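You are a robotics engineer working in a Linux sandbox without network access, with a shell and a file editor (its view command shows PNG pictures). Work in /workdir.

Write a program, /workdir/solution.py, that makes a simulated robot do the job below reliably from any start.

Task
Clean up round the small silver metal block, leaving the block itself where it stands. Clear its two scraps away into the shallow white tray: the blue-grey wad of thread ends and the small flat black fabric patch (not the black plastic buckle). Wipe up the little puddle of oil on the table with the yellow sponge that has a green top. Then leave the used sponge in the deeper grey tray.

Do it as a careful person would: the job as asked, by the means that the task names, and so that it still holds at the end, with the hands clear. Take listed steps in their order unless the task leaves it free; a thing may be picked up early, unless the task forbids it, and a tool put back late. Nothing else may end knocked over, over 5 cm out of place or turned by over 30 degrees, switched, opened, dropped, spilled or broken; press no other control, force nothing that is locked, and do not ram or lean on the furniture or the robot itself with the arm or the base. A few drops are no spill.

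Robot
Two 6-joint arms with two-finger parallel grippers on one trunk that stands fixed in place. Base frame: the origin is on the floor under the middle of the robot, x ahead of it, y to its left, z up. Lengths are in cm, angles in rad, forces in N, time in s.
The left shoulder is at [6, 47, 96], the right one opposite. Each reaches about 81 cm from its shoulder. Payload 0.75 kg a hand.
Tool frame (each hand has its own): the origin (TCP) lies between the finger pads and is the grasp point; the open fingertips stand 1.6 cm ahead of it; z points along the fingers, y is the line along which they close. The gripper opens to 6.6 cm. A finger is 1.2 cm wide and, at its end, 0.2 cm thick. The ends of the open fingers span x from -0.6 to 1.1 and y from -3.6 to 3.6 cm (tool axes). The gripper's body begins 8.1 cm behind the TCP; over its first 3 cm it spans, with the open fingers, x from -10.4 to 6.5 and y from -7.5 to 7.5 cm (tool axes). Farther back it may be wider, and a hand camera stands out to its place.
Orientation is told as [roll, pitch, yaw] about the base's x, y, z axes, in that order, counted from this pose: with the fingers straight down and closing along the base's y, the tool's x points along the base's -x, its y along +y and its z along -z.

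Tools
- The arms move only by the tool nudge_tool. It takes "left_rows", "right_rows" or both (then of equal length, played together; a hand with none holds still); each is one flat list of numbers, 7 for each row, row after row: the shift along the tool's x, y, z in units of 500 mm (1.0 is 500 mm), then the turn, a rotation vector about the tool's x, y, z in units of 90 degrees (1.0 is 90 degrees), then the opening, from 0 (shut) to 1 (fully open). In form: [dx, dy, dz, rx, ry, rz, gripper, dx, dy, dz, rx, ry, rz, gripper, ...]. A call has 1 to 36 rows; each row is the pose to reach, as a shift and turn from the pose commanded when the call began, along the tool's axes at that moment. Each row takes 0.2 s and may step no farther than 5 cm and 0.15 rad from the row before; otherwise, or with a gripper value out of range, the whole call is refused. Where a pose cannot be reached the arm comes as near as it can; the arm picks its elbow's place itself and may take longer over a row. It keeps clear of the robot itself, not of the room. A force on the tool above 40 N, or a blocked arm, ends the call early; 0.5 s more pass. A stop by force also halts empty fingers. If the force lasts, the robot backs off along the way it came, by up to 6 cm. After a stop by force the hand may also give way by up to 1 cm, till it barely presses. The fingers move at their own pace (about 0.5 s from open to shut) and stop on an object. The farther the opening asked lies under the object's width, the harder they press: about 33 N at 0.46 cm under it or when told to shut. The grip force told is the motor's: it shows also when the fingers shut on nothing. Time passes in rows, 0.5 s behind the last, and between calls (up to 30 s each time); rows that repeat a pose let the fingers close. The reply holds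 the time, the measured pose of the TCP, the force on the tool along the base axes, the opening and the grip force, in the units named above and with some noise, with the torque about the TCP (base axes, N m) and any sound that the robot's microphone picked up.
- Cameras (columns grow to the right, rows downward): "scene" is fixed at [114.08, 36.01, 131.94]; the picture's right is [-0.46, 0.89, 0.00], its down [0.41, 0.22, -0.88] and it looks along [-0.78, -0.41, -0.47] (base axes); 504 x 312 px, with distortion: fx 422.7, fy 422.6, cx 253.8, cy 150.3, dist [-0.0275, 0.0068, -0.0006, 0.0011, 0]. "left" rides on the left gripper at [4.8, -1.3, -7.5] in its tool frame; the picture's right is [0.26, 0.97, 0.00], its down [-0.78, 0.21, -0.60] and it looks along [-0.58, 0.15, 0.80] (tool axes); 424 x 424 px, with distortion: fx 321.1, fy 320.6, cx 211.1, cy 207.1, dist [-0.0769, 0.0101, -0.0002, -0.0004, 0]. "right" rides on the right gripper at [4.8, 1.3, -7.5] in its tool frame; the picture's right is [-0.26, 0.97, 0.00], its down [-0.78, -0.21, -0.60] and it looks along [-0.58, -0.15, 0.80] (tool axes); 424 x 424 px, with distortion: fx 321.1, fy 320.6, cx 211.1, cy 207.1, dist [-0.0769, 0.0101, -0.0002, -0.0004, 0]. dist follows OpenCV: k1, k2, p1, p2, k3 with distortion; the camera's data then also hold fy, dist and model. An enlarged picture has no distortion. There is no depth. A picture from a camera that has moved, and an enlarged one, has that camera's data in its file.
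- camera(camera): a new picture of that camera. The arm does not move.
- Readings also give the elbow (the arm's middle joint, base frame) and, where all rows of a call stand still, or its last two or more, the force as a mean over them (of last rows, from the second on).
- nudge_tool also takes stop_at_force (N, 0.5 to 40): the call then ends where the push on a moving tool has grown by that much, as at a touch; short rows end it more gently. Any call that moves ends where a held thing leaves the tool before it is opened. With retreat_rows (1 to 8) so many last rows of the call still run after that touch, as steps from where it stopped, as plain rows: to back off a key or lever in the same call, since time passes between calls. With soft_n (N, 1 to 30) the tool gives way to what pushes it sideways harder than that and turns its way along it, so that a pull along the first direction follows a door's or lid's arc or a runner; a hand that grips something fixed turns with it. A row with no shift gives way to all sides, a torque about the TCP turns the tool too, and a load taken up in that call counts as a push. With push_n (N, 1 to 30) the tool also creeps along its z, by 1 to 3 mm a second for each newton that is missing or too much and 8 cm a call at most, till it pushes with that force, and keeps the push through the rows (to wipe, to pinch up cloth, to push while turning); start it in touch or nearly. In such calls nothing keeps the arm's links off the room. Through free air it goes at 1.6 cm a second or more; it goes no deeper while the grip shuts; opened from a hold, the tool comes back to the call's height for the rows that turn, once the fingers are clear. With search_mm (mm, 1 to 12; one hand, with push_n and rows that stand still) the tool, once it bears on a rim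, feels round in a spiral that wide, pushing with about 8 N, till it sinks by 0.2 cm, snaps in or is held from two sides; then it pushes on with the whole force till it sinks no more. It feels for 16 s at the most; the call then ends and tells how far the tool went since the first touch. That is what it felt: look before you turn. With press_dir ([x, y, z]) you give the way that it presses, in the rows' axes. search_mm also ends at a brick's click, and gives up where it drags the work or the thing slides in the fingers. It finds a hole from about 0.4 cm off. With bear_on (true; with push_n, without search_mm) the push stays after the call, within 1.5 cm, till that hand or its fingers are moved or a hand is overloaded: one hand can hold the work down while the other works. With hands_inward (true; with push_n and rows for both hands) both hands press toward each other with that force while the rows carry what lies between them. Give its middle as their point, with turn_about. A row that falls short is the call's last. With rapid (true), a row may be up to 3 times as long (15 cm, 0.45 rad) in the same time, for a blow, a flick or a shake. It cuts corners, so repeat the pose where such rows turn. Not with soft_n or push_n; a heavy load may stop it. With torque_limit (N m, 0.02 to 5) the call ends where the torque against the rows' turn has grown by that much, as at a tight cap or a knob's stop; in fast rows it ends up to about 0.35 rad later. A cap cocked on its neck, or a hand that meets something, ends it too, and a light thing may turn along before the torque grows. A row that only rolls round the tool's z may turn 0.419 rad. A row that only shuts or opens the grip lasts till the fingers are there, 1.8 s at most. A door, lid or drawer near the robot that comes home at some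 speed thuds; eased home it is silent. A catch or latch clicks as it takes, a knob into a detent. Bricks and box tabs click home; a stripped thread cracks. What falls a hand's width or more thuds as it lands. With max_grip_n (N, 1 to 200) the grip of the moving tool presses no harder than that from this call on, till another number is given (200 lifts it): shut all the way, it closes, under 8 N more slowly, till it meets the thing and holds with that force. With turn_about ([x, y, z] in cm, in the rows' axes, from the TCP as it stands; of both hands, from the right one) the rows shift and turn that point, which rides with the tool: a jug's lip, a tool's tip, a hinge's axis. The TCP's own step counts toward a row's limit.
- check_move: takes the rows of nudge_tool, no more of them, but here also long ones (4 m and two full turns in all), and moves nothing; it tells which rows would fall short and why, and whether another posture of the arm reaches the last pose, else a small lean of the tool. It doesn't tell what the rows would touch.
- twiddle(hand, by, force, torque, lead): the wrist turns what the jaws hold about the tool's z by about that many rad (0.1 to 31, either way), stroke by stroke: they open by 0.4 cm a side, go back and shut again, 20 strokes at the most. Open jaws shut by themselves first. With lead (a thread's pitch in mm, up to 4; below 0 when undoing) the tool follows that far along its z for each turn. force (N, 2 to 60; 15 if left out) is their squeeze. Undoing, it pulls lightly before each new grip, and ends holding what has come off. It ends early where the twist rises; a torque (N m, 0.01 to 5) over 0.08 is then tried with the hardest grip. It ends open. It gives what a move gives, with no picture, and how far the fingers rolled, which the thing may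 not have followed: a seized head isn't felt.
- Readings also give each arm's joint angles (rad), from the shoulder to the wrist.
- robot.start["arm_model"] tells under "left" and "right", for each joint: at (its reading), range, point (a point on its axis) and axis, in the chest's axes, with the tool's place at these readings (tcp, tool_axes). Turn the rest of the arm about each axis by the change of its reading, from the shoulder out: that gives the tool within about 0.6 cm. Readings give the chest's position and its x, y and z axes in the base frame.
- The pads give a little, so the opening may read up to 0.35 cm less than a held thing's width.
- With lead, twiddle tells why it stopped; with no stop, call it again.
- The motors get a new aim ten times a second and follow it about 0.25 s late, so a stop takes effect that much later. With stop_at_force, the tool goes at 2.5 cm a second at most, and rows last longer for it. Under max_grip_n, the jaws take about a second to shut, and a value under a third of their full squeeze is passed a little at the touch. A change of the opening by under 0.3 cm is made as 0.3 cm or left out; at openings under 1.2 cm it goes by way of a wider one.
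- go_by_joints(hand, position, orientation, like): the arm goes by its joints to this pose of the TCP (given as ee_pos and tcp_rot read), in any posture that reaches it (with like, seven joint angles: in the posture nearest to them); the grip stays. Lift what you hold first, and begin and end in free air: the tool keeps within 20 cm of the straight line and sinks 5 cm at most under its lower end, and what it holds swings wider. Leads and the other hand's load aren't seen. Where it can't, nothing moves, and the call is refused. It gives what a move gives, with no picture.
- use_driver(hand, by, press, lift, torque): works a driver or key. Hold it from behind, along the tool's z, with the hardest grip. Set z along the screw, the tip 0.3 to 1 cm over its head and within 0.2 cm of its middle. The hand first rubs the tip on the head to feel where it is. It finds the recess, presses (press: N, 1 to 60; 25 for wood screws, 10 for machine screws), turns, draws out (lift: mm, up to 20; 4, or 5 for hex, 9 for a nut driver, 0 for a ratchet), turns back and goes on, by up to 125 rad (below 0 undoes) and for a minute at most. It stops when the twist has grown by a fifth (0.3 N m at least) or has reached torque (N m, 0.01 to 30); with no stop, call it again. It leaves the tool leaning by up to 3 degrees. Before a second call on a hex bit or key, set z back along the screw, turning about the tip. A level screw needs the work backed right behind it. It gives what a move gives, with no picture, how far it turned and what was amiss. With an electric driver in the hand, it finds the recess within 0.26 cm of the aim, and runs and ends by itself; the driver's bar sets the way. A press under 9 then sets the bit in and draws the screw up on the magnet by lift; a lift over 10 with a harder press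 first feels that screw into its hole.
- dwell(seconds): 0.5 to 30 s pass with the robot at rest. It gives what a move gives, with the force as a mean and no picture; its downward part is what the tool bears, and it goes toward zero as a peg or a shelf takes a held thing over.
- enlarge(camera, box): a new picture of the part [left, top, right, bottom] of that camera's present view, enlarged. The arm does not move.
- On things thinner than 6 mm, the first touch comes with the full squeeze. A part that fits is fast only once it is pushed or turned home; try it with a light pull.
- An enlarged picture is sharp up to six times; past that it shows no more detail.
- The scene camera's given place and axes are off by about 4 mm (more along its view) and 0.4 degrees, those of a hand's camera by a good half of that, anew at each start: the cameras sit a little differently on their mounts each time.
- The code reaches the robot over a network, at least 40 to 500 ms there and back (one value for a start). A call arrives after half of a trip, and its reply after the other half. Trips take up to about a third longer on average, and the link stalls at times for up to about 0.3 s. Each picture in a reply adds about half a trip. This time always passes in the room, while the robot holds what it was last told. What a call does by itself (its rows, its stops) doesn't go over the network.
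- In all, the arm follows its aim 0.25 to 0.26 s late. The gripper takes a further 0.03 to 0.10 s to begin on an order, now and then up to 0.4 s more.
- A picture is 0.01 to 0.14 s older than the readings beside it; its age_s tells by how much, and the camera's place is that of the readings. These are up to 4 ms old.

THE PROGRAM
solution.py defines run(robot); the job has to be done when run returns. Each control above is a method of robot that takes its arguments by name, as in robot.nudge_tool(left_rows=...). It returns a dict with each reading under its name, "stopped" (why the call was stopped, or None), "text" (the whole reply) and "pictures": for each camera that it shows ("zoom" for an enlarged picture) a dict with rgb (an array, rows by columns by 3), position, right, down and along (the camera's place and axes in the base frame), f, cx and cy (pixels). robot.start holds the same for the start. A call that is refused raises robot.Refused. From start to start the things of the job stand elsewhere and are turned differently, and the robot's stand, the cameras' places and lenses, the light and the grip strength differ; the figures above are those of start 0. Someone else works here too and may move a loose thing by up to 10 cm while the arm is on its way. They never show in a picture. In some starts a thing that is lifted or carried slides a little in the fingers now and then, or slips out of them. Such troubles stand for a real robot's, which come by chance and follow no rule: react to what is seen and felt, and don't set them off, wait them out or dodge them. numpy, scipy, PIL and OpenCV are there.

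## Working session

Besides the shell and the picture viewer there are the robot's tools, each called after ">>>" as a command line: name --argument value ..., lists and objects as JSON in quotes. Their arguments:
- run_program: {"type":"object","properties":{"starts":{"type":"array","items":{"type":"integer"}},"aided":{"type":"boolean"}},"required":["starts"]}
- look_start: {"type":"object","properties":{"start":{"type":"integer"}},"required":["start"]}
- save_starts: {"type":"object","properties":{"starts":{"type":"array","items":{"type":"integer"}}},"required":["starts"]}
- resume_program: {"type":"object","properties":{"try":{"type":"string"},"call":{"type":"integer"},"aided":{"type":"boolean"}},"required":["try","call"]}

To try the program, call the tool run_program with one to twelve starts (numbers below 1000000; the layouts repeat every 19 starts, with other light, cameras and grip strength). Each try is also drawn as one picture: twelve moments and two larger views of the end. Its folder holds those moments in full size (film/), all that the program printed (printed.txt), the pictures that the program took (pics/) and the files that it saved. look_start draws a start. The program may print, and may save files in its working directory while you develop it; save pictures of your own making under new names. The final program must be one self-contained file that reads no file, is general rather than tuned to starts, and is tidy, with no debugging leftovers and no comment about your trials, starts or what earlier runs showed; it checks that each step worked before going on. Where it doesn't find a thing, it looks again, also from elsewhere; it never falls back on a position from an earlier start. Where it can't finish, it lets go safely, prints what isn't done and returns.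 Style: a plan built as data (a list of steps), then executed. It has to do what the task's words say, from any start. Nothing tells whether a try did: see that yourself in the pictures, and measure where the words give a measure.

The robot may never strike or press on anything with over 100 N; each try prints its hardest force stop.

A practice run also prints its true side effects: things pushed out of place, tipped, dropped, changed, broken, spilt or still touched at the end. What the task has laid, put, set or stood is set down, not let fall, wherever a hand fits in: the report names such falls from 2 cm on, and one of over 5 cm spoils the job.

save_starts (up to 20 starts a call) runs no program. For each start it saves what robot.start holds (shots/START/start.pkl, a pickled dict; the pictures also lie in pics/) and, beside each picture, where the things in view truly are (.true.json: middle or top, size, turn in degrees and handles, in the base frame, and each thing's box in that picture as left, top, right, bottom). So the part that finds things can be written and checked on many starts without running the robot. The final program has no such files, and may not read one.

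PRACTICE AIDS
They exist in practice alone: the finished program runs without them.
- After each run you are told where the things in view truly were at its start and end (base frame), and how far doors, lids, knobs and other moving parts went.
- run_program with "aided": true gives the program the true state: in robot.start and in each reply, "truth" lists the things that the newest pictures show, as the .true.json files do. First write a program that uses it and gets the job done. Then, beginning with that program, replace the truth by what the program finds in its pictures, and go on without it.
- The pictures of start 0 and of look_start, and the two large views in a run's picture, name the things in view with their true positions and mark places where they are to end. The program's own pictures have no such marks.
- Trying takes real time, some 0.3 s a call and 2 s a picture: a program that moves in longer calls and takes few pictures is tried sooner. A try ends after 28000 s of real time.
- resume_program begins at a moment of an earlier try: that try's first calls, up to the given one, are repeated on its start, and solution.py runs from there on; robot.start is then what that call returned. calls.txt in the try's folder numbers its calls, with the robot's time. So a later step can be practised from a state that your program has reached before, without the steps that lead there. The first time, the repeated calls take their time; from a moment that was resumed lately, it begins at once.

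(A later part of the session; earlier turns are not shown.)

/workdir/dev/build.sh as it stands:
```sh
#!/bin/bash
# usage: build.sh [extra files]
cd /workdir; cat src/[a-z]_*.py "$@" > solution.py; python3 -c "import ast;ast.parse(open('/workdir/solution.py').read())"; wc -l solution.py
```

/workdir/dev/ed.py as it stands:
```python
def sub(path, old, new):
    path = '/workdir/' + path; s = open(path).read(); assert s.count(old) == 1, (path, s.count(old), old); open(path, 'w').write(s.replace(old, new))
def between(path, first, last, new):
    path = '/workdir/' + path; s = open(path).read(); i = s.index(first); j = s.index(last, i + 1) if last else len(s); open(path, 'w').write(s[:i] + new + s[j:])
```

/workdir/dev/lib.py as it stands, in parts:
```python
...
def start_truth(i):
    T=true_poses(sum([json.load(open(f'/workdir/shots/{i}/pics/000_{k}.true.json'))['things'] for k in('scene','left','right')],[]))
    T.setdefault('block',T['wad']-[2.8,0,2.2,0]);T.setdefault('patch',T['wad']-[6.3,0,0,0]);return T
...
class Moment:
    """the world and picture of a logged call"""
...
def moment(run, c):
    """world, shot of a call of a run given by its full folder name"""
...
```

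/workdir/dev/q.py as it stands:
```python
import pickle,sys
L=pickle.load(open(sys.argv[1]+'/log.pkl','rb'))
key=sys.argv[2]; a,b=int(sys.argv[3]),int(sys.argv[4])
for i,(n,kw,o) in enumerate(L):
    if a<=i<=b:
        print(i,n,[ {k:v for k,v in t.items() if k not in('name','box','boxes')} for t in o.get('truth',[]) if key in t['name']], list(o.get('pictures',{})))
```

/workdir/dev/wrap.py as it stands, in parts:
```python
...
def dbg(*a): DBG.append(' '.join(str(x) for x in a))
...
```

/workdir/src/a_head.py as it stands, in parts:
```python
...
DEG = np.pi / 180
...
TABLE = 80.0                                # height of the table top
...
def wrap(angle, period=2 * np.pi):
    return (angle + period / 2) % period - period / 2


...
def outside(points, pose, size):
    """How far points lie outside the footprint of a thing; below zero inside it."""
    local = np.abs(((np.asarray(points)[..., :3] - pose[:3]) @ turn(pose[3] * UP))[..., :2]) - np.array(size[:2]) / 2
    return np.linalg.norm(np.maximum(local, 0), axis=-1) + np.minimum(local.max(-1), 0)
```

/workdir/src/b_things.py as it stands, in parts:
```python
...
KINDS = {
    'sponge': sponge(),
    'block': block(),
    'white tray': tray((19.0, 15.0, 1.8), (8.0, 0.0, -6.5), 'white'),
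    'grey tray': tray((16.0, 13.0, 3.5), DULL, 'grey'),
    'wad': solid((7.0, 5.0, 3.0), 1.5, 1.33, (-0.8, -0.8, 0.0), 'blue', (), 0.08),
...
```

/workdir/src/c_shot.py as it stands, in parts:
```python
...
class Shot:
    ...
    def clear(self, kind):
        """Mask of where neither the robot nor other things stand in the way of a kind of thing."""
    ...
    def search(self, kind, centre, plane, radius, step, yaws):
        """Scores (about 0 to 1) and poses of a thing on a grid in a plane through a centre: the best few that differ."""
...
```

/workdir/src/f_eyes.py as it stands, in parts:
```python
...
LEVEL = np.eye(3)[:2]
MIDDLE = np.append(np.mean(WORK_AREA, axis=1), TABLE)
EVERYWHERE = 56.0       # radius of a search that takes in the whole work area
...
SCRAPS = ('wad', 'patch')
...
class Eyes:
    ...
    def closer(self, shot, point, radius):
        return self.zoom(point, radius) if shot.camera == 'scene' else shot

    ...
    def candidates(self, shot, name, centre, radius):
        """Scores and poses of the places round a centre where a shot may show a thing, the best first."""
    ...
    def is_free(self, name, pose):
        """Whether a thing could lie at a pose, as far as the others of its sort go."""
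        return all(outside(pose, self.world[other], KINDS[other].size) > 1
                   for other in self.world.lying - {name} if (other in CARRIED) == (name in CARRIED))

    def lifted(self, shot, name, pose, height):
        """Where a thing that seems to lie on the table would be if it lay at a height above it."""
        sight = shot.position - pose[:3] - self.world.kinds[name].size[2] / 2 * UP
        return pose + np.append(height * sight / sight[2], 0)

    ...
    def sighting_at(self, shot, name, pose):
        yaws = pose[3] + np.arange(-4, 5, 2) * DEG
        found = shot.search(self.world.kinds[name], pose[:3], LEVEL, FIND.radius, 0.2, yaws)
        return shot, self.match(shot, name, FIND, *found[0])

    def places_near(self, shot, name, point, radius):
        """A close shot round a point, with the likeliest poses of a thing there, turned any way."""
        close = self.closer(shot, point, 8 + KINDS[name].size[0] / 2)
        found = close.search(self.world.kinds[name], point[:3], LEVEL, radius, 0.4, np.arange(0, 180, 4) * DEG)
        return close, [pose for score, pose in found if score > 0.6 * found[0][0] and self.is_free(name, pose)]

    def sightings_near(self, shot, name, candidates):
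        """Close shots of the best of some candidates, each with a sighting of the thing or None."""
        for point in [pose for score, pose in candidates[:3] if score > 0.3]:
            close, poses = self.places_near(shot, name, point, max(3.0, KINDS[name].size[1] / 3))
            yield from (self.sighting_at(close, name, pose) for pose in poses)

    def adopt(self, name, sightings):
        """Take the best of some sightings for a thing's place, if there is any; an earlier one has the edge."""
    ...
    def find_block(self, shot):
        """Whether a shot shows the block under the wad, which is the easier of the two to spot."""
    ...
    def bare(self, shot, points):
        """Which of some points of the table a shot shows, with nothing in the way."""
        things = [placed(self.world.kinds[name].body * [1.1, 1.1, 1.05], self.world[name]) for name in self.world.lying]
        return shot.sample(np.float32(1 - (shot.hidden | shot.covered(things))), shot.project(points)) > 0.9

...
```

View /tmp/s.png

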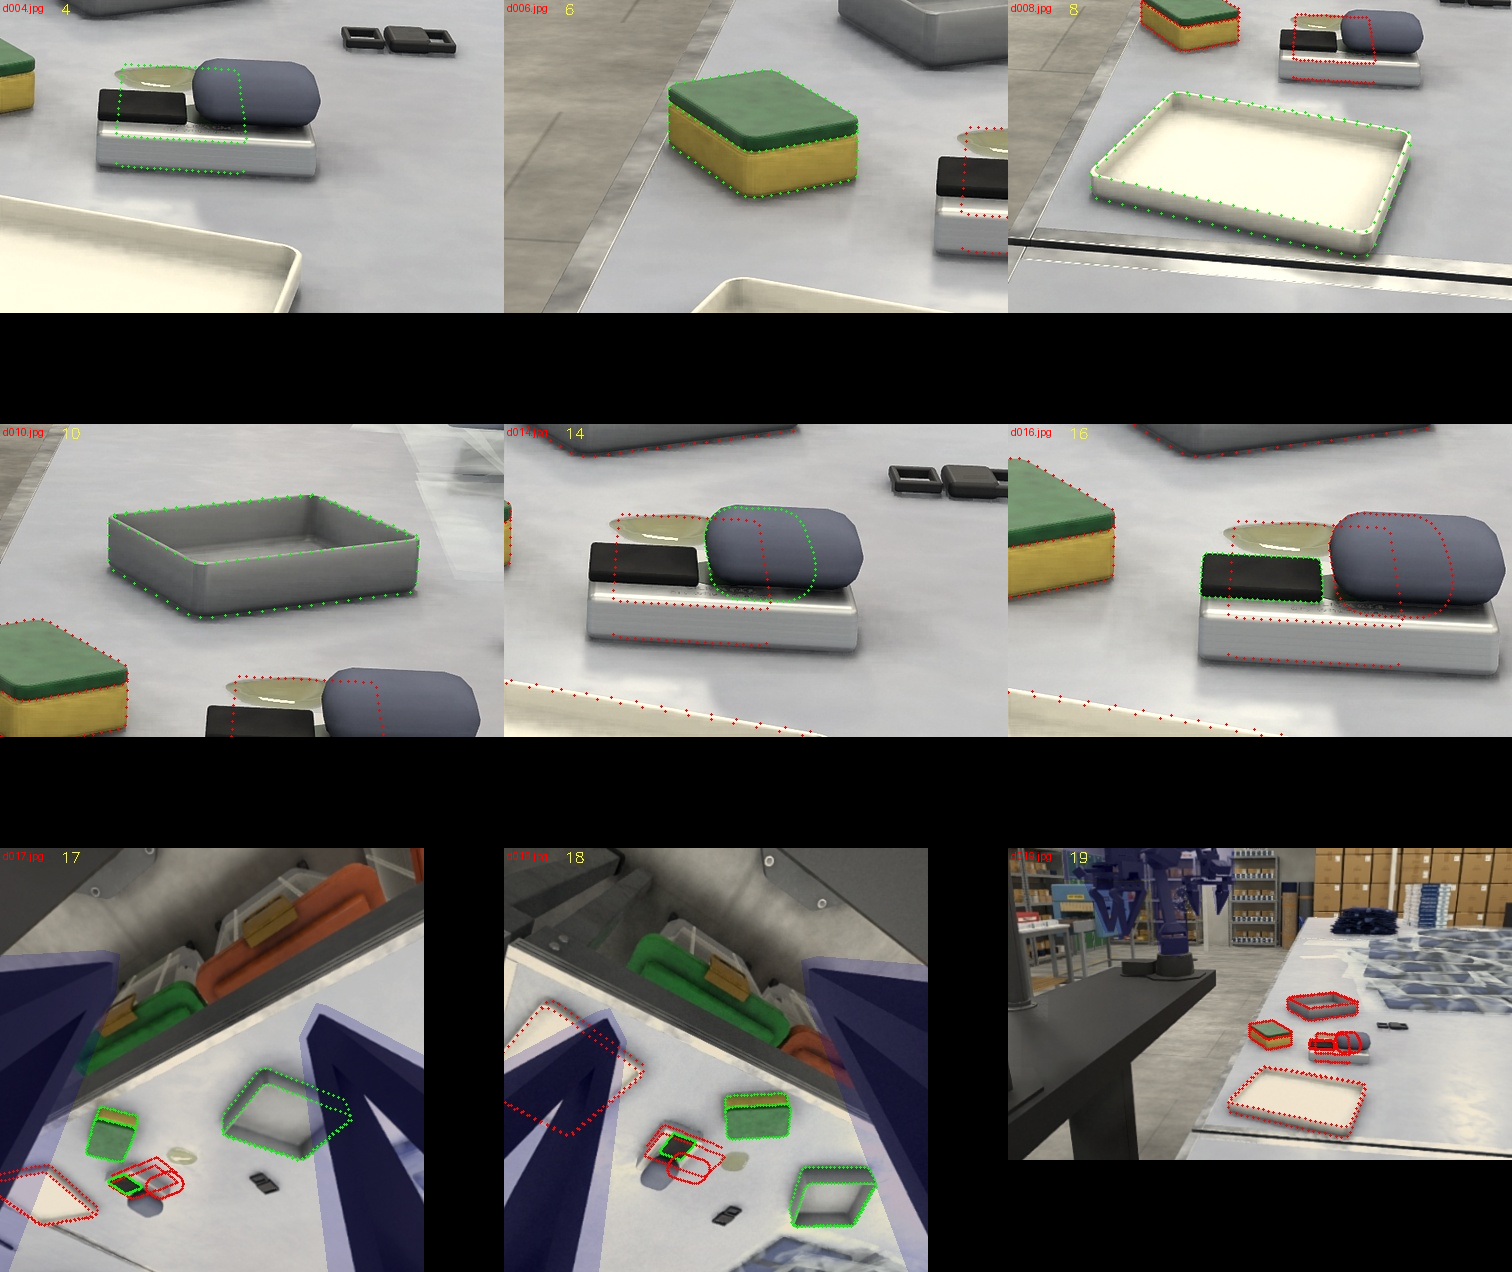

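```bash
cd /workdir; cat > /tmp/e7.py <<'E'
import sys; sys.path.insert(0,'/workdir/dev')
from ed import *
F='src/f_eyes.py'
between(F,"    def places_near(self","    def adopt(self",'''    def sightings_near(self, shot, name, candidates):
        """Close shots of the best of some candidates, each with a sighting of the thing, turned any way, or None."""
        kind = self.world.kinds[name]
        for point in [pose[:3] for score, pose in candidates[:3] if score > 0.3]:
            close = self.closer(shot, point, 8 + kind.size[0] / 2)
            found = close.search(kind, point, LEVEL, max(3.0, kind.size[1] / 3), 0.4, np.arange(0, 180, 4) * DEG)
            yield from (self.sighting_at(close, name, pose) for score, pose in found
                        if score > 0.6 * found[0][0] and self.is_free(name, pose))

''')
between(F,"    def find_block(self","    def bare(self",'''    def find_block(self, shot):
        """Whether a shot shows the block under the two scraps, which are far easier to spot."""
        def sightings():
            for _, seeming in self.candidates(shot, 'wad', MIDDLE, EVERYWHERE)[:3]:
                top = self.lifted(shot, 'wad', seeming, kind.size[2])[:3]
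                close = self.closer(shot, top, 14)
                scraps = np.array([close.search(KINDS[name], top, LEVEL, 9.0, 0.5, np.arange(0, 180, 10) * DEG)[0][1]
                                   for name in SCRAPS])
                yaws = np.arctan2(*(scraps[0] - scraps[1])[1::-1]) + np.arange(-48, 49, 3) * DEG
                for _, pose in close.search(kind, np.append(scraps.mean(0)[:2], TABLE), LEVEL, 3.0, 0.3, yaws):
                    if outside(scraps, pose, kind.size).max() < -1.2:
                        yield self.sighting_at(close, 'block', pose)

        kind = KINDS['block']
        return self.adopt('block', sightings())

''')
E
python3 /tmp/e7.py; cat > dev/t29.py <<'E'
from lib import *
for run in sorted(glob.glob('/workdir/runs/01[023]_*')):
    c=int([x for x in open(run+'/dbg.txt') if 'adopt block' in x][0].split()[0]); i=int(run.split('start')[1])
    w,e,z=moment(run,c); L=Moment.cache[run][0]; c0=max(k for k in range(c) if L[k][0]=='camera')
    w,e,s=moment(run,c0); w.lying.clear(); s.things={}; z.things={}
    e.zoom=lambda p,r: z
    om=e.match; info=[]
    def match(sh,n,d,sc,p):
        f=om(sh,n,d,sc,p); info.append(f'{sc:.2f}/{f.quality:.2f}/{f.seen:.1f}' if f else '-'); return f
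    e.match=match; t=time.time()
    ok=e.find_block(s); T=start_truth(i)['block']
    print(run[-11:],ok,*(( w['block'][:2]-T[:2],round(wrap(w['block'][3],np.pi)/DEG)) if ok else ()),info,round(time.time()-t,1))
E
python3 dev/t29.py
```

```text
/010_start0 True [-0.03 -0.58] 0 ['0.77/1.00/0.7'] 1.4
010_start11 True [0.37 0.27] 0 ['0.75/1.00/0.7'] 1.3
/010_start7 True [0.04 0.1 ] 0 ['0.68/1.00/0.7'] 1.4
/010_start8 True [0.41 0.71] 0 ['0.71/1.00/0.8'] 1.3
/012_start1 True [ 0.79 -0.18] 0 ['0.71/1.00/0.7'] 1.4
012_start10 True [-0.8  -0.54] 0 ['0.75/1.00/0.8'] 1.4
012_start12 True [-0.26  0.13] -2 ['0.67/1.00/0.6'] 1.4
012_start13 True [0.05 0.88] 0 ['0.73/1.00/0.7'] 1.3
012_start14 True [-0.52  0.3 ] 0 ['-', '0.69/1.00/0.7'] 1.6
012_start15 True [-0.06  0.13] -1 ['0.77/0.95/0.7'] 1.3
012_start16 True [ 0.29 -0.01] 0 ['0.66/0.99/0.6'] 1.3
/012_start3 True [ 0.28 -0.1 ] 0 ['0.72/1.00/0.7'] 1.3
/012_start4 True [-0.11  0.26] 0 ['0.70/0.98/0.7'] 1.5
/012_start5 True [ 0.07 -0.12] 0 ['-', '0.64/1.00/0.7'] 1.9
/012_start6 True [-0.21 -0.91] 0 ['0.68/1.00/0.7'] 1.3
/012_start9 True [-0.13  0.27] 0 ['0.69/0.99/0.7'] 1.4
013_start12 True [-0.41 -1.01] -2 ['0.64/0.93/0.6'] 1.4
013_start13 True [0.2  0.31] 0 ['0.70/1.00/0.7'] 1.3
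013_start14 True [-0.67  0.39] 0 ['-', '0.65/1.00/0.7'] 1.7
013_start16 True [0.41 0.04] 1 ['0.66/0.95/0.6'] 1.3
013_start17 True [ 1.48 -0.1 ] 1 ['0.71/0.99/0.7'] 1.3
013_start18 True [-0.89  0.32] 0 ['0.77/1.00/0.8'] 1.3
013_start25 True [-0.88  0.65] 0 ['0.73/1.00/0.8'] 1.3
013_start30 True [0.34 0.2 ] 0 ['0.70/0.99/0.8'] 1.4
013_start31 True [-0.24  0.4 ] 0 ['0.54/1.00/0.7'] 1.3
013_start33 True [-1.05  0.75] 1 ['0.73/0.99/0.8'] 1.4
/013_start5 True [-0.21  0.07] 0 ['0.55/1.00/0.7'] 1.3
/013_start6 True [-0.26 -0.73] 0 ['0.68/0.99/0.7'] 1.3
```

```bash
cd /workdir; dev/build.sh dev/wrap.py
```

```text
1600 solution.py
```

>>> run_program --starts '[12,14,15,17,18,19,21,26,27,30,31,39]' --aided true

```text
start 12: the program ran to its end; ended at 240 s after 132 calls; force stops 0; side effects: none; picture: runs/014_start12/film.png
truly, at the start (base frame, cm): wad of thread ends middle [64.8, -14.0, 83.7], turned 0.0 degrees; drip tray top [55.0, -34.5, 80.3], turned 165.0 degrees; hook patch middle [58.5, -14.0, 82.5], turned 0.0 degrees; sponge middle [46.9, -6.5, 81.6]; empty grey tray top [58.5, 19.6, 80.3], turned 120.0 degrees; drip tray middle [55.0, -34.5, 80.9], turned 165.0 degrees; silica gel cassette middle [62.0, -14.0, 81.1], turned 0.0 degrees; empty grey tray middle [58.5, 19.6, 81.7], turned 120.0 degrees
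truly, at the end (base frame, cm): wad of thread ends middle [52.3, -32.5, 81.9]; drip tray top [55.0, -34.5, 80.3], turned 165.0 degrees; hook patch middle [58.5, -37.6, 80.7], turned 64.0 degrees; sponge middle [57.9, 19.7, 82.0], turned 30.0 degrees; drip tray middle [55.0, -34.5, 80.9], turned 165.0 degrees; empty grey tray middle [58.5, 19.6, 81.7], turned 120.0 degrees
truly, parts that move: first tote near latch turns from 0 (shut) to 75 (open) degrees: -0 at the start, -0 to -0 on the way, -0 at the end
Trying to put the fabric patch in the white tray: the patch is not where it was.
The job is done.

start 14: the program ran to its end; ended at 210 s after 113 calls; force stops 0; side effects: none; picture: runs/014_start14/film.png
truly, at the start (base frame, cm): wad of thread ends middle [64.8, -14.0, 83.7], turned 0.0 degrees; drip tray top [48.5, -33.6, 80.3], turned -91.0 degrees; hook patch middle [58.5, -14.0, 82.5], turned 0.0 degrees; sponge middle [47.7, 0.8, 81.6]; empty grey tray top [48.7, 25.1, 80.3], turned -5.0 degrees; empty grey tray middle [48.7, 25.1, 81.7], turned -5.0 degrees; drip tray middle [48.5, -33.6, 80.9], turned -91.0 degrees
truly, at the end (base frame, cm): wad of thread ends middle [48.3, -30.5, 81.9]; drip tray top [48.5, -33.6, 80.3], turned -91.0 degrees; hook patch middle [46.1, -37.3, 80.7], turned -12.0 degrees; sponge middle [49.2, 25.6, 82.0], turned -96.0 degrees; empty grey tray middle [48.7, 25.1, 81.7], turned -5.0 degrees; drip tray middle [48.5, -33.6, 80.9], turned -91.0 degrees
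truly, parts that move: first tote near latch turns from 0 (shut) to 75 (open) degrees: -0 at the start, -0 to -0 on the way, -0 at the end
The job is done.

start 15: the program ran to its end; ended at 220 s after 124 calls; force stops 0; side effects: none; picture: runs/014_start15/film.png
truly, at the start (base frame, cm): wad of thread ends middle [64.8, -9.0, 83.7], turned 0.0 degrees; drip tray top [56.0, -28.3, 80.3], turned 117.0 degrees; hook patch middle [58.5, -9.0, 82.5], turned 0.0 degrees; sponge middle [46.0, -2.8, 81.6]; empty grey tray top [46.6, 28.8, 80.3], turned 18.0 degrees; empty grey tray middle [46.6, 28.8, 81.7], turned 18.0 degrees; drip tray middle [56.0, -28.3, 80.9], turned 117.0 degrees; silica gel cassette middle [62.0, -9.0, 81.1], turned 0.0 degrees
truly, at the end (base frame, cm): wad of thread ends middle [58.2, -30.9, 81.9]; drip tray top [56.0, -28.3, 80.3], turned 117.0 degrees; hook patch middle [52.3, -24.9, 80.7], turned -64.0 degrees; sponge middle [46.9, 28.1, 82.0], turned -164.0 degrees; empty grey tray top [46.3, 28.9, 80.3], turned 18.0 degrees; empty grey tray middle [46.3, 28.9, 81.7], turned 18.0 degrees; drip tray middle [56.0, -28.3, 80.9], turned 117.0 degrees
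truly, parts that move: first tote near latch turns from 0 (shut) to 75 (open) degrees: -0 at the start, -0 to -0 on the way, -0 at the end
The job is done.

start 17: the program ran to its end; ended at 221 s after 138 calls; force stops 0; side effects: none; picture: runs/014_start17/film.png
truly, at the start (base frame, cm): wad of thread ends middle [64.8, -9.0, 83.7], turned 0.0 degrees; drip tray top [68.4, -27.5, 80.3], turned -36.0 degrees; hook patch middle [58.5, -9.0, 82.5], turned 0.0 degrees; sponge middle [45.7, -5.4, 81.6]; empty grey tray top [47.0, 28.4, 80.3], turned -162.0 degrees; empty grey tray middle [47.0, 28.4, 81.7], turned -162.0 degrees; silica gel cassette middle [62.0, -9.0, 81.1], turned 0.0 degrees
truly, at the end (base frame, cm): wad of thread ends middle [66.9, -25.0, 81.9]; drip tray top [68.4, -27.5, 80.3], turned -36.0 degrees; hook patch middle [72.1, -31.3, 80.7], turned 34.0 degrees; sponge middle [47.2, 28.5, 82.0], turned 111.0 degrees; empty grey tray top [47.0, 28.4, 80.3], turned -161.0 degrees; empty grey tray middle [47.0, 28.4, 81.7], turned -161.0 degrees
truly, parts that move: first tote near latch turns from 0 (shut) to 75 (open) degrees: -0 at the start, -0 to -0 on the way, -0 at the end
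Trying to put the fabric patch in the white tray: the patch is not where it was.
The job is done.

start 18: the program ran to its end; ended at 223 s after 116 calls; force stops 0; side effects: none; picture: runs/014_start18/film.png
truly, at the start (base frame, cm): wad of thread ends middle [64.8, -9.0, 83.7], turned 0.0 degrees; drip tray top [59.6, -27.9, 80.3], turned -27.0 degrees; hook patch middle [58.5, -9.0, 82.5], turned 0.0 degrees; sponge middle [47.7, 1.8, 81.6]; empty grey tray top [47.3, 23.8, 80.3], turned 174.0 degrees; empty grey tray middle [47.3, 23.8, 81.7], turned 174.0 degrees; drip tray middle [59.6, -27.9, 80.9], turned -27.0 degrees; silica gel cassette middle [62.0, -9.0, 81.1], turned 0.0 degrees
truly, at the end (base frame, cm): wad of thread ends middle [63.3, -27.6, 81.9]; drip tray top [59.6, -27.9, 80.3], turned -27.0 degrees; hook patch middle [54.0, -27.6, 80.7], turned -27.0 degrees; sponge middle [47.7, 23.3, 82.0], turned -97.0 degrees; empty grey tray middle [47.3, 23.8, 81.7], turned 174.0 degrees
truly, parts that move: first tote near latch turns from 0 (shut) to 75 (open) degrees: -0 at the start, -0 to -0 on the way, -0 at the end
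The job is done.

start 19: the program ran to its end; ended at 274 s after 156 calls; force stops 0; side effects: none; picture: runs/014_start19/film.png
truly, at the start (base frame, cm): wad of thread ends middle [64.8, -9.0, 83.7], turned 0.0 degrees; drip tray top [56.6, -31.6, 80.3], turned 99.0 degrees; hook patch middle [58.5, -9.0, 82.5], turned 0.0 degrees; sponge middle [44.1, -2.9, 81.6]; empty grey tray middle [47.0, 24.8, 81.7], turned -74.0 degrees; drip tray middle [56.6, -31.6, 80.9], turned 99.0 degrees; silica gel cassette middle [62.0, -9.0, 81.1], turned 0.0 degrees
truly, at the end (base frame, cm): wad of thread ends middle [57.8, -35.1, 81.9]; hook patch middle [52.7, -28.5, 80.7], turned 114.0 degrees; sponge middle [46.2, 24.6, 82.0], turned 16.0 degrees; empty grey tray top [47.0, 24.8, 80.3], turned -74.0 degrees; empty grey tray middle [47.0, 24.8, 81.7], turned -74.0 degrees; drip tray middle [56.6, -31.6, 80.9], turned 99.0 degrees
truly, parts that move: first tote near latch turns from 0 (shut) to 75 (open) degrees: -0 at the start, -0 to -0 on the way, -0 at the end; second tote near latch turns from 0 (shut) to 75 (open) degrees: -0 at the start, -0 to -0 on the way, -0 at the end
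The job is done.

start 21: the program ran to its end; ended at 241 s after 143 calls; force stops 0; side effects: none; picture: runs/014_start21/film.png
truly, at the start (base frame, cm): wad of thread ends middle [64.8, -9.0, 83.7], turned 0.0 degrees; drip tray top [60.4, -32.1, 80.3], turned 8.0 degrees; hook patch middle [58.5, -9.0, 82.5], turned 0.0 degrees; sponge middle [45.4, -0.8, 81.6]; empty grey tray top [50.0, 22.6, 80.3], turned 162.0 degrees; empty grey tray middle [50.0, 22.6, 81.7], turned 162.0 degrees; silica gel cassette middle [62.0, -9.0, 81.1], turned 0.0 degrees; drip tray middle [60.4, -32.1, 80.9], turned 8.0 degrees
truly, at the end (base frame, cm): wad of thread ends middle [63.3, -32.8, 81.9]; drip tray top [60.4, -32.1, 80.3], turned 8.0 degrees; hook patch middle [55.8, -30.9, 80.7], turned 12.0 degrees; sponge middle [50.6, 21.8, 82.0], turned 78.0 degrees; empty grey tray top [50.0, 22.6, 80.3], turned 162.0 degrees; empty grey tray middle [50.0, 22.6, 81.7], turned 162.0 degrees
truly, parts that move: first tote near latch turns from 0 (shut) to 75 (open) degrees: -0 at the start, -0 to -0 on the way, -0 at the end
The job is done.

start 26: the program ran to its end; ended at 241 s after 154 calls; force stops 0; side effects: none; picture: runs/014_start26/film.png
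truly, at the start (base frame, cm): wad of thread ends middle [64.8, -9.0, 83.7], turned 0.0 degrees; drip tray top [48.3, -28.5, 80.3], turned -118.0 degrees; hook patch middle [58.5, -9.0, 82.5], turned 0.0 degrees; sponge middle [47.4, -5.4, 81.6]; empty grey tray top [48.8, 20.9, 80.3], turned -12.0 degrees; drip tray middle [48.3, -28.5, 80.9], turned -118.0 degrees; empty grey tray middle [48.8, 20.9, 81.7], turned -12.0 degrees; silica gel cassette middle [62.0, -9.0, 81.1], turned 0.0 degrees
truly, at the end (base frame, cm): wad of thread ends middle [50.9, -25.8, 81.9]; drip tray top [48.3, -28.5, 80.3], turned -118.0 degrees; hook patch middle [45.7, -31.6, 80.7], turned -29.0 degrees; sponge middle [49.1, 20.6, 82.0], turned -102.0 degrees; empty grey tray top [48.8, 20.9, 80.3], turned -12.0 degrees; drip tray middle [48.3, -28.5, 80.9], turned -118.0 degrees; empty grey tray middle [48.8, 20.9, 81.7], turned -12.0 degrees
truly, parts that move: first tote near latch turns from 0 (shut) to 75 (open) degrees: -0 at the start, -0 to -0 on the way, -0 at the end
The job is done.

start 27: the program ran to its end; ended at 318 s after 150 calls; force stops 0; side effects: none; picture: runs/014_start27/film.png
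truly, at the start (base frame, cm): wad of thread ends middle [64.8, -14.0, 83.7], turned 0.0 degrees; drip tray top [55.3, -35.6, 80.3], turned 99.0 degrees; hook patch middle [58.5, -14.0, 82.5], turned 0.0 degrees; sponge middle [47.0, -10.3, 81.6]; empty grey tray top [46.0, 8.9, 80.3], turned -94.0 degrees; empty grey tray middle [46.0, 8.9, 81.7], turned -94.0 degrees; drip tray middle [55.3, -35.6, 80.9], turned 99.0 degrees; silica gel cassette middle [62.0, -14.0, 81.1], turned 0.0 degrees
truly, at the end (base frame, cm): wad of thread ends middle [55.7, -39.0, 81.9]; drip tray top [55.3, -35.6, 80.3], turned 99.0 degrees; hook patch middle [57.0, -31.9, 80.7], turned -22.0 degrees; sponge middle [45.1, 9.7, 82.0], turned -5.0 degrees; empty grey tray top [46.1, 8.9, 80.3], turned -94.0 degrees; empty grey tray middle [46.1, 8.9, 81.7], turned -94.0 degrees; drip tray middle [55.3, -35.6, 80.9], turned 99.0 degrees
truly, parts that move: first tote near latch turns from 0 (shut) to 75 (open) degrees: -0 at the start, -0 to -0 on the way, -0 at the end
The job is done.

start 30: the program ran to its end; ended at 259 s after 123 calls; force stops 0; side effects: none; picture: runs/014_start30/film.png
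truly, at the start (base frame, cm): wad of thread ends middle [64.8, -9.0, 83.7], turned 0.0 degrees; drip tray top [46.3, -25.0, 80.3], turned -83.0 degrees; hook patch middle [58.5, -9.0, 82.5], turned 0.0 degrees; sponge middle [46.3, 2.5, 81.6]; empty grey tray top [54.8, 19.7, 80.3], turned 136.0 degrees; empty grey tray middle [54.8, 19.7, 81.7], turned 136.0 degrees; drip tray middle [46.3, -25.0, 80.9], turned -83.0 degrees; silica gel cassette middle [62.0, -9.0, 81.1], turned 0.0 degrees
truly, at the end (base frame, cm): wad of thread ends middle [45.1, -22.3, 81.9]; drip tray top [46.3, -25.0, 80.3], turned -83.0 degrees; hook patch middle [48.7, -29.5, 80.7], turned 96.0 degrees; sponge middle [55.1, 20.1, 82.0], turned 46.0 degrees; empty grey tray top [54.8, 19.7, 80.3], turned 136.0 degrees; drip tray middle [46.3, -25.0, 80.9], turned -83.0 degrees; empty grey tray middle [54.8, 19.7, 81.7], turned 136.0 degrees
truly, parts that move: first tote near latch turns from 0 (shut) to 75 (open) degrees: -0 at the start, -0 to -0 on the way, -0 at the end; second tote near latch turns from 0 (shut) to 75 (open) degrees: -0 at the start, -0 to -0 on the way, -0 at the end
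The job is done.

start 31: the program ran to its end; ended at 244 s after 118 calls; force stops 0; side effects: none; picture: runs/014_start31/film.png
truly, at the start (base frame, cm): wad of thread ends middle [64.8, -14.0, 83.7], turned 0.0 degrees; drip tray top [55.0, -34.5, 80.3], turned 165.0 degrees; hook patch middle [58.5, -14.0, 82.5], turned 0.0 degrees; sponge middle [46.9, -6.5, 81.6]; empty grey tray top [58.5, 19.6, 80.3], turned 120.0 degrees; drip tray middle [55.0, -34.5, 80.9], turned 165.0 degrees; empty grey tray middle [58.5, 19.6, 81.7], turned 120.0 degrees; silica gel cassette middle [62.0, -14.0, 81.1], turned 0.0 degrees
truly, at the end (base frame, cm): wad of thread ends middle [52.2, -33.1, 81.9]; drip tray top [55.0, -34.5, 80.3], turned 165.0 degrees; hook patch middle [59.5, -36.9, 80.7], turned -15.0 degrees; sponge middle [57.8, 19.6, 82.0], turned 31.0 degrees; empty grey tray top [58.8, 19.6, 80.3], turned 120.0 degrees; drip tray middle [55.0, -34.5, 80.9], turned 165.0 degrees
truly, parts that move: first tote near latch turns from 0 (shut) to 75 (open) degrees: -0 at the start, -0 to -0 on the way, -0 at the end
The job is done.

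start 39: the program ran to its end; ended at 200 s after 103 calls; force stops 0; side effects: sponge was laid on the spill, not wiped over it; picture: runs/014_start39/film.png
truly, at the start (base frame, cm): wad of thread ends middle [64.8, -9.0, 83.7], turned 0.0 degrees; drip tray top [68.3, -31.7, 80.3], turned 180.0 degrees; hook patch middle [58.5, -9.0, 82.5], turned 0.0 degrees; sponge middle [48.0, 5.2, 81.6]; empty grey tray top [52.5, 28.7, 80.3], turned -3.0 degrees; silica gel cassette middle [62.0, -9.0, 81.1], turned 0.0 degrees; drip tray middle [68.3, -31.7, 80.9], turned 180.0 degrees; empty grey tray middle [52.5, 28.7, 81.7], turned -3.0 degrees
truly, at the end (base frame, cm): wad of thread ends middle [61.8, -14.8, 82.6]; drip tray top [68.3, -31.7, 80.3], turned 180.0 degrees; hook patch middle [58.0, -8.8, 82.5], turned -1.0 degrees; sponge middle [48.0, 5.2, 81.6], turned -127.0 degrees; empty grey tray top [52.5, 28.7, 80.3], turned -3.0 degrees; empty grey tray middle [52.5, 28.7, 81.7], turned -3.0 degrees
Trying to put the wad of thread ends in the white tray: the wad is not where it was.
Trying to put the wad of thread ends in the white tray: the wad is not where it was.
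Trying to put the wad of thread ends in the white tray: the wad is not where it was.
Trying to put the wad of thread ends in the white tray: the wad is not where it was.
Trying to put the wad of thread ends in the white tray: the wad is not where it was.
Trying to put the wad of thread ends in the white tray: the fingers did not get a good hold of the wad.
Not done: put the wad of thread ends in the white tray; put the fabric patch in the white tray; wipe up the oil; put the sponge in the grey tray; check the work.
```

```bash
cd /workdir; sed -n '/## pick wad/,$p' runs/014_start39/dbg.txt | grep -v "adopt \(sponge\|white\|grey\)" | cut -c1-250 | head -70; python3 dev/q.py runs/014_start39 wad 18 28 | cut -c1-250
```

```text
## pick wad cost 2.36 right turn -30 tilt 50
17 t36 r 26 [ 61.42 -19.7   94.56]   F20 w 6.6 0.0 st 0.00 T[64.8, -9.0, 83.7]y0.0t0 
18 look r wad True wad 0.40/0.62/1.0 x50 x11 rel [-1.78  1.28  0.42] [64.61 -8.98 82.19  2.15] T[64.8, -9.0, 83.7]y0.0t0
!! pick the wad is not where it was
## free_hands
19 t43 r 25 [ 23.94 -28.54 107.51]   F15 w 6.6 0.0 st 0.00 T[64.8, -9.0, 83.7]y0.0t0 
## look_round
21 adopt block True block 0.71/1.00/0.7 x1 [62.08 -8.47 80.02 -0.01] 
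26 adopt wad True wad 0.23/0.50/1.0 0.36/0.66/1.0 0.33/0.74/1.0 0.41/0.65/1.0 0.31/0.65/1.0 x11 [65.86 -9.3  82.19  1.68] T[64.8, -9.0, 83.7]y0.0t0
27 adopt patch True patch 0.81/1.00/0.7 x0 [58.43 -8.44 82.19  3.15] T[58.5, -9.0, 82.5]y0.0t0
## pick wad cost 2.32 right turn -30 tilt 50
28 t57 r 25 [ 61.18 -19.79  94.47]   F18 w 6.6 0.0 st 0.00 T[64.8, -9.0, 83.7]y0.0t0 
29 look r wad True wad 0.41/0.63/0.7 x16 rel [-1.37  0.2  -0.13] [65.4  -9.32 82.19  1.75] T[64.8, -9.0, 83.7]y0.0t0
30 t59 r 5 [ 63.54 -14.88  89.19] err [ 0.12 -0.05  0.23] F25 w 6.6 0.1 st 0.00 T[64.8, -9.0, 83.7]y0.0t0 
31 look r wad True patch 0.52/1.00/0.5 x32 | wad 0.51/0.72/1.0 x38 x5 rel [-0.86 -0.08  0.1 ] [64.57 -9.36 82.19  1.46] T[64.8, -9.0, 83.7]y0.0t0
32 t62 r 7 [64.24 -9.85 87.99] err [-0.12 -0.2   0.03] F19 w 6.6 0.1 st 0.29 T[64.8, -9.0, 83.7]y0.0t0 
33 look r wad False wad 0.33/0.54/0.6 rel [0. 0. 0.] [64.57 -9.36 82.19  1.46] T[64.8, -9.0, 83.7]y0.0t0
!! pick the wad is not where it was
## free_hands
34 t70 r 31 [ 23.8  -28.77 107.55]   F13 w 6.6 0.0 st 0.00 T[64.8, -9.0, 83.7]y0.0t0 
## look_round
36 adopt block True block 0.72/1.00/0.7 x0 [61.6  -8.46 80.02 -0.01] 
41 adopt wad True wad 0.30/0.73/1.0 0.44/0.66/1.0 0.35/0.54/1.0 0.31/0.74/1.0 0.27/0.58/1.0 x27 [65.08 -9.3  82.15  1.56] T[64.8, -9.0, 83.7]y0.0t0
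42 adopt patch True patch 0.81/1.00/0.7 x0 [57.75 -8.51 82.19  3.15] T[58.5, -9.0, 82.5]y0.0t0
## pick wad cost 1.36 right turn -30 tilt 50
43 t84 r 23 [ 59.13 -18.86  94.42]   F15 w 6.6 0.0 st 0.00 T[64.8, -9.0, 83.7]y0.0t0 
44 look r wad True wad 0.39/0.61/0.8 x2 rel [-0.3   0.18 -0.26] [65.04 -9.27 82.14  1.56] T[64.8, -9.0, 83.7]y0.0t0
45 t87 r 5 [ 61.99 -14.67  89.28] err [-0.09 -0.34  0.37] F19 w 6.6 0.1 st 0.15 T[64.8, -9.0, 83.7]y0.0t0 
46 t88 r 2 [ 62.18 -14.3   88.82] err [ 0.1   0.02 -0.09] F20 w 6.6 0.0 st 0.14 T[64.8, -9.0, 83.7]y0.0t0 
47 look r wad True wad 0.53/0.70/1.0 x15 rel [-0.4   0.06  0.04] [64.88 -9.3  82.13  1.51] T[64.8, -9.0, 83.7]y0.0t0
48 t91 r 7 [64.73 -9.48 87.91] err [0.05 0.11 0.01] F24 w 6.6 0.2 st 0.20 T[64.8, -9.0, 83.7]y0.0t0 
49 look r wad False wad 0.40/0.48/0.6 rel [0. 0. 0.] [64.88 -9.3  82.13  1.51] T[64.8, -9.0, 83.7]y0.0t0
!! pick the wad is not where it was
## free_hands
50 t99 r 32 [ 23.62 -28.69 107.39]   F14 w 6.6 0.0 st 0.00 T[64.8, -9.0, 83.7]y0.0t0 
## look_round
52 adopt block True block 0.76/1.00/0.7 x0 [61.2  -8.55 80.01 -0.  ] 
57 adopt wad True wad 0.33/0.74/1.0 0.48/0.66/1.0 0.33/0.59/1.0 0.33/0.74/1.0 0.26/0.74/1.0 x18 [64.93 -9.27 82.11  1.56] T[64.8, -9.0, 83.7]y0.0t0
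58 adopt patch True patch 0.80/1.00/0.7 x0 [57.6  -8.51 82.19  3.15] T[58.5, -9.0, 82.5]y0.0t0
## pick wad cost 1.33 right turn -30 tilt 50
59 t113 r 23 [ 59.08 -18.79  94.26]   F17 w 6.6 0.0 st 0.02 T[64.8, -9.0, 83.7]y0.0t0 
60 look r wad True wad 0.41/0.59/0.9 x3 rel [-0.19 -0.15  0.06] [64.88 -9.27 82.11  1.57] T[64.8, -9.0, 83.7]y0.0t0
61 t115 r 5 [ 62.02 -14.55  89.22] err [ 0.05 -0.19  0.34] F20 w 6.6 0.0 st 0.12 T[64.8, -9.0, 83.7]y0.0t0 
62 look r wad True wad 0.52/0.59/1.0 x3 rel [-0.15 -0.19  0.02] [64.81 -9.31 82.11  1.58] T[64.8, -9.0, 83.7]y0.0t0
63 t118 r 7 [64.6  -9.77 87.87] err [-0.03 -0.15 -0.01] F20 w 6.6 0.0 st 0.16 T[64.8, -9.0, 83.7]y0.0t0 
64 look r wad False wad 0.45/0.55/0.6 rel [0. 0. 0.] [64.81 -9.31 82.11  1.58] T[64.8, -9.0, 83.7]y0.0t0
!! pick the wad is not where it was
## free_hands
65 t127 r 33 [ 23.86 -28.8  107.33]   F13 w 6.6 0.0 st 0.00 T[64.8, -9.0, 83.7]y0.0t0 
## look_round
67 adopt block True block 0.77/1.00/0.7 x0 [61.08 -8.56 80.01  0.  ] 
72 adopt wad True wad 0.34/0.72/1.0 0.48/0.66/1.0 0.34/0.66/1.0 0.32/0.73/1.0 0.26/0.74/1.0 x13 [64.83 -9.27 82.1   1.6 ] T[64.8, -9.0, 83.7]y0.0t0
73 adopt patch True patch 0.80/1.00/0.7 x0 [57.5  -8.52 82.19  3.15] T[58.5, -9.0, 82.5]y0.0t0
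## pick wad cost 1.37 right turn -30 tilt 50
74 t140 r 23 [ 59.24 -19.14  94.4 ]   F9 w 6.6 0.1 st 0.00 T[64.8, -9.0, 83.7]y0.0t0 
75 look r wad True wad 0.38/0.59/0.9 x2 rel [-0.19 -0.03  0.09] [64.79 -9.26 82.1   1.61] T[64.8, -9.0, 83.7]y0.0t0
76 t143 r 5 [ 62.05 -14.51  88.95] err [-0.02 -0.06  0.08] F21 w 6.6 0.0 st 0.05 T[64.8, -9.0, 83.7]y0.0t0 
77 look r wad True patch 0.41/0.86/0.5 x56 | wad 0.50/0.62/1.0 x3 rel [-0.06 -0.28  0.04] [64.75 -9.29 82.1   1.62] T[64.8, -9.0, 83.7]y0.0t0
78 t146 r 7 [64.77 -9.7  88.06] err [ 0.19 -0.09  0.19] F27 w 6.6 0.1 st 0.28 T[64.8, -9.0, 83.7]y0.0t0 
79 look r wad False wad 0.40/0.53/0.6 rel [0. 0. 0.] [64.75 -9.29 82.1   1.62] T[64.8, -9.0, 83.7]y0.0t0
!! pick the wad is not where it was
## free_hands
80 t154 r 32 [ 23.71 -29.17 107.37]   F14 w 6.6 0.0 st 0.00 T[64.8, -9.0, 83.7]y0.0t0 
## look_round
82 adopt block True block 0.76/1.00/0.7 x0 [61.03 -8.54 80.01  0.  ] 
87 adopt wad True wad 0.33/0.72/1.0 0.48/0.65/1.0 0.35/0.66/1.0 0.32/0.74/1.0 0.26/0.73/1.0 x11 [64.76 -9.25 82.08  1.63] T[64.8, -9.0, 83.7]y0.0t0
88 adopt patch True patch 0.80/1.00/0.7 x0 [57.44 -8.51 82.19  3.15] T[58.5, -9.0, 82.5]y0.0t0
## pick wad cost 1.42 right turn -30 tilt 50
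89 t168 r 24 [ 59.67 -19.17  94.18]   F18 w 6.6 0.0 st 0.00 T[64.8, -9.0, 83.7]y0.0t0 
90 look r wad True wad 0.39/0.61/0.9 x2 rel [-0.14 -0.02  0.07] [64.73 -9.25 82.08  1.64] T[64.8, -9.0, 83.7]y0.0t0
18 camera [{'centre': [64.8, -9.0, 83.7], 'size': [7.0, 5.0, 3.0], 'yaw': 0.0, 'tilt': 0, 'foot_top_z': [82.2, 85.2]}] ['right']
19 nudge_tool [{'centre': [64.8, -9.0, 83.7], 'size': [7.0, 5.0, 3.0], 'yaw': 0.0, 'tilt': 0, 'foot_top_z': [82.2, 85.2]}] []
20 enlarge [{'centre': [64.8, -9.0, 83.7], 'size': [7.0, 5.0, 3.0], 'yaw': 0.0, 'tilt': 0, 'foot_top_z': [82.2, 85.2]}] ['zoom']
21 enlarge [{'centre': [64.8, -9.0, 83.7], 'size': [7.0, 5.0, 3.0], 'yaw': 0.0, 'tilt': 0, 'foot_top_z': [82.2, 85.2]}] ['zoom']
22 enlarge [{'centre': [64.8, -9.0, 83.7], 'size': [7.0, 5.0, 3.0], 'yaw': 0.0, 'tilt': 0, 'foot_top_z': [82.2, 85.2]}] ['zoom']
23 enlarge [{'centre': [64.8, -9.0, 83.7], 'size': [7.0, 5.0, 3.0], 'yaw': 0.0, 'tilt': 0, 'foot_top_z': [82.2, 85.2]}] ['zoom']
24 enlarge [{'centre': [64.8, -9.0, 83.7], 'size': [7.0, 5.0, 3.0], 'yaw': 0.0, 'tilt': 0, 'foot_top_z': [82.2, 85.2]}] ['zoom']
25 enlarge [{'centre': [64.8, -9.0, 83.7], 'size': [7.0, 5.0, 3.0], 'yaw': 0.0, 'tilt': 0, 'foot_top_z': [82.2, 85.2]}] ['zoom']
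26 enlarge [{'centre': [64.8, -9.0, 83.7], 'size': [7.0, 5.0, 3.0], 'yaw': 0.0, 'tilt': 0, 'foot_top_z': [82.2, 85.2]}] ['zoom']
27 enlarge [{'centre': [64.8, -9.0, 83.7], 'size': [7.0, 5.0, 3.0], 'yaw': 0.0, 'tilt': 0, 'foot_top_z': [82.2, 85.2]}] ['zoom']
28 nudge_tool [{'centre': [64.8, -9.0, 83.7], 'size': [7.0, 5.0, 3.0], 'yaw': 0.0, 'tilt': 0, 'foot_top_z': [82.2, 85.2]}] []
```

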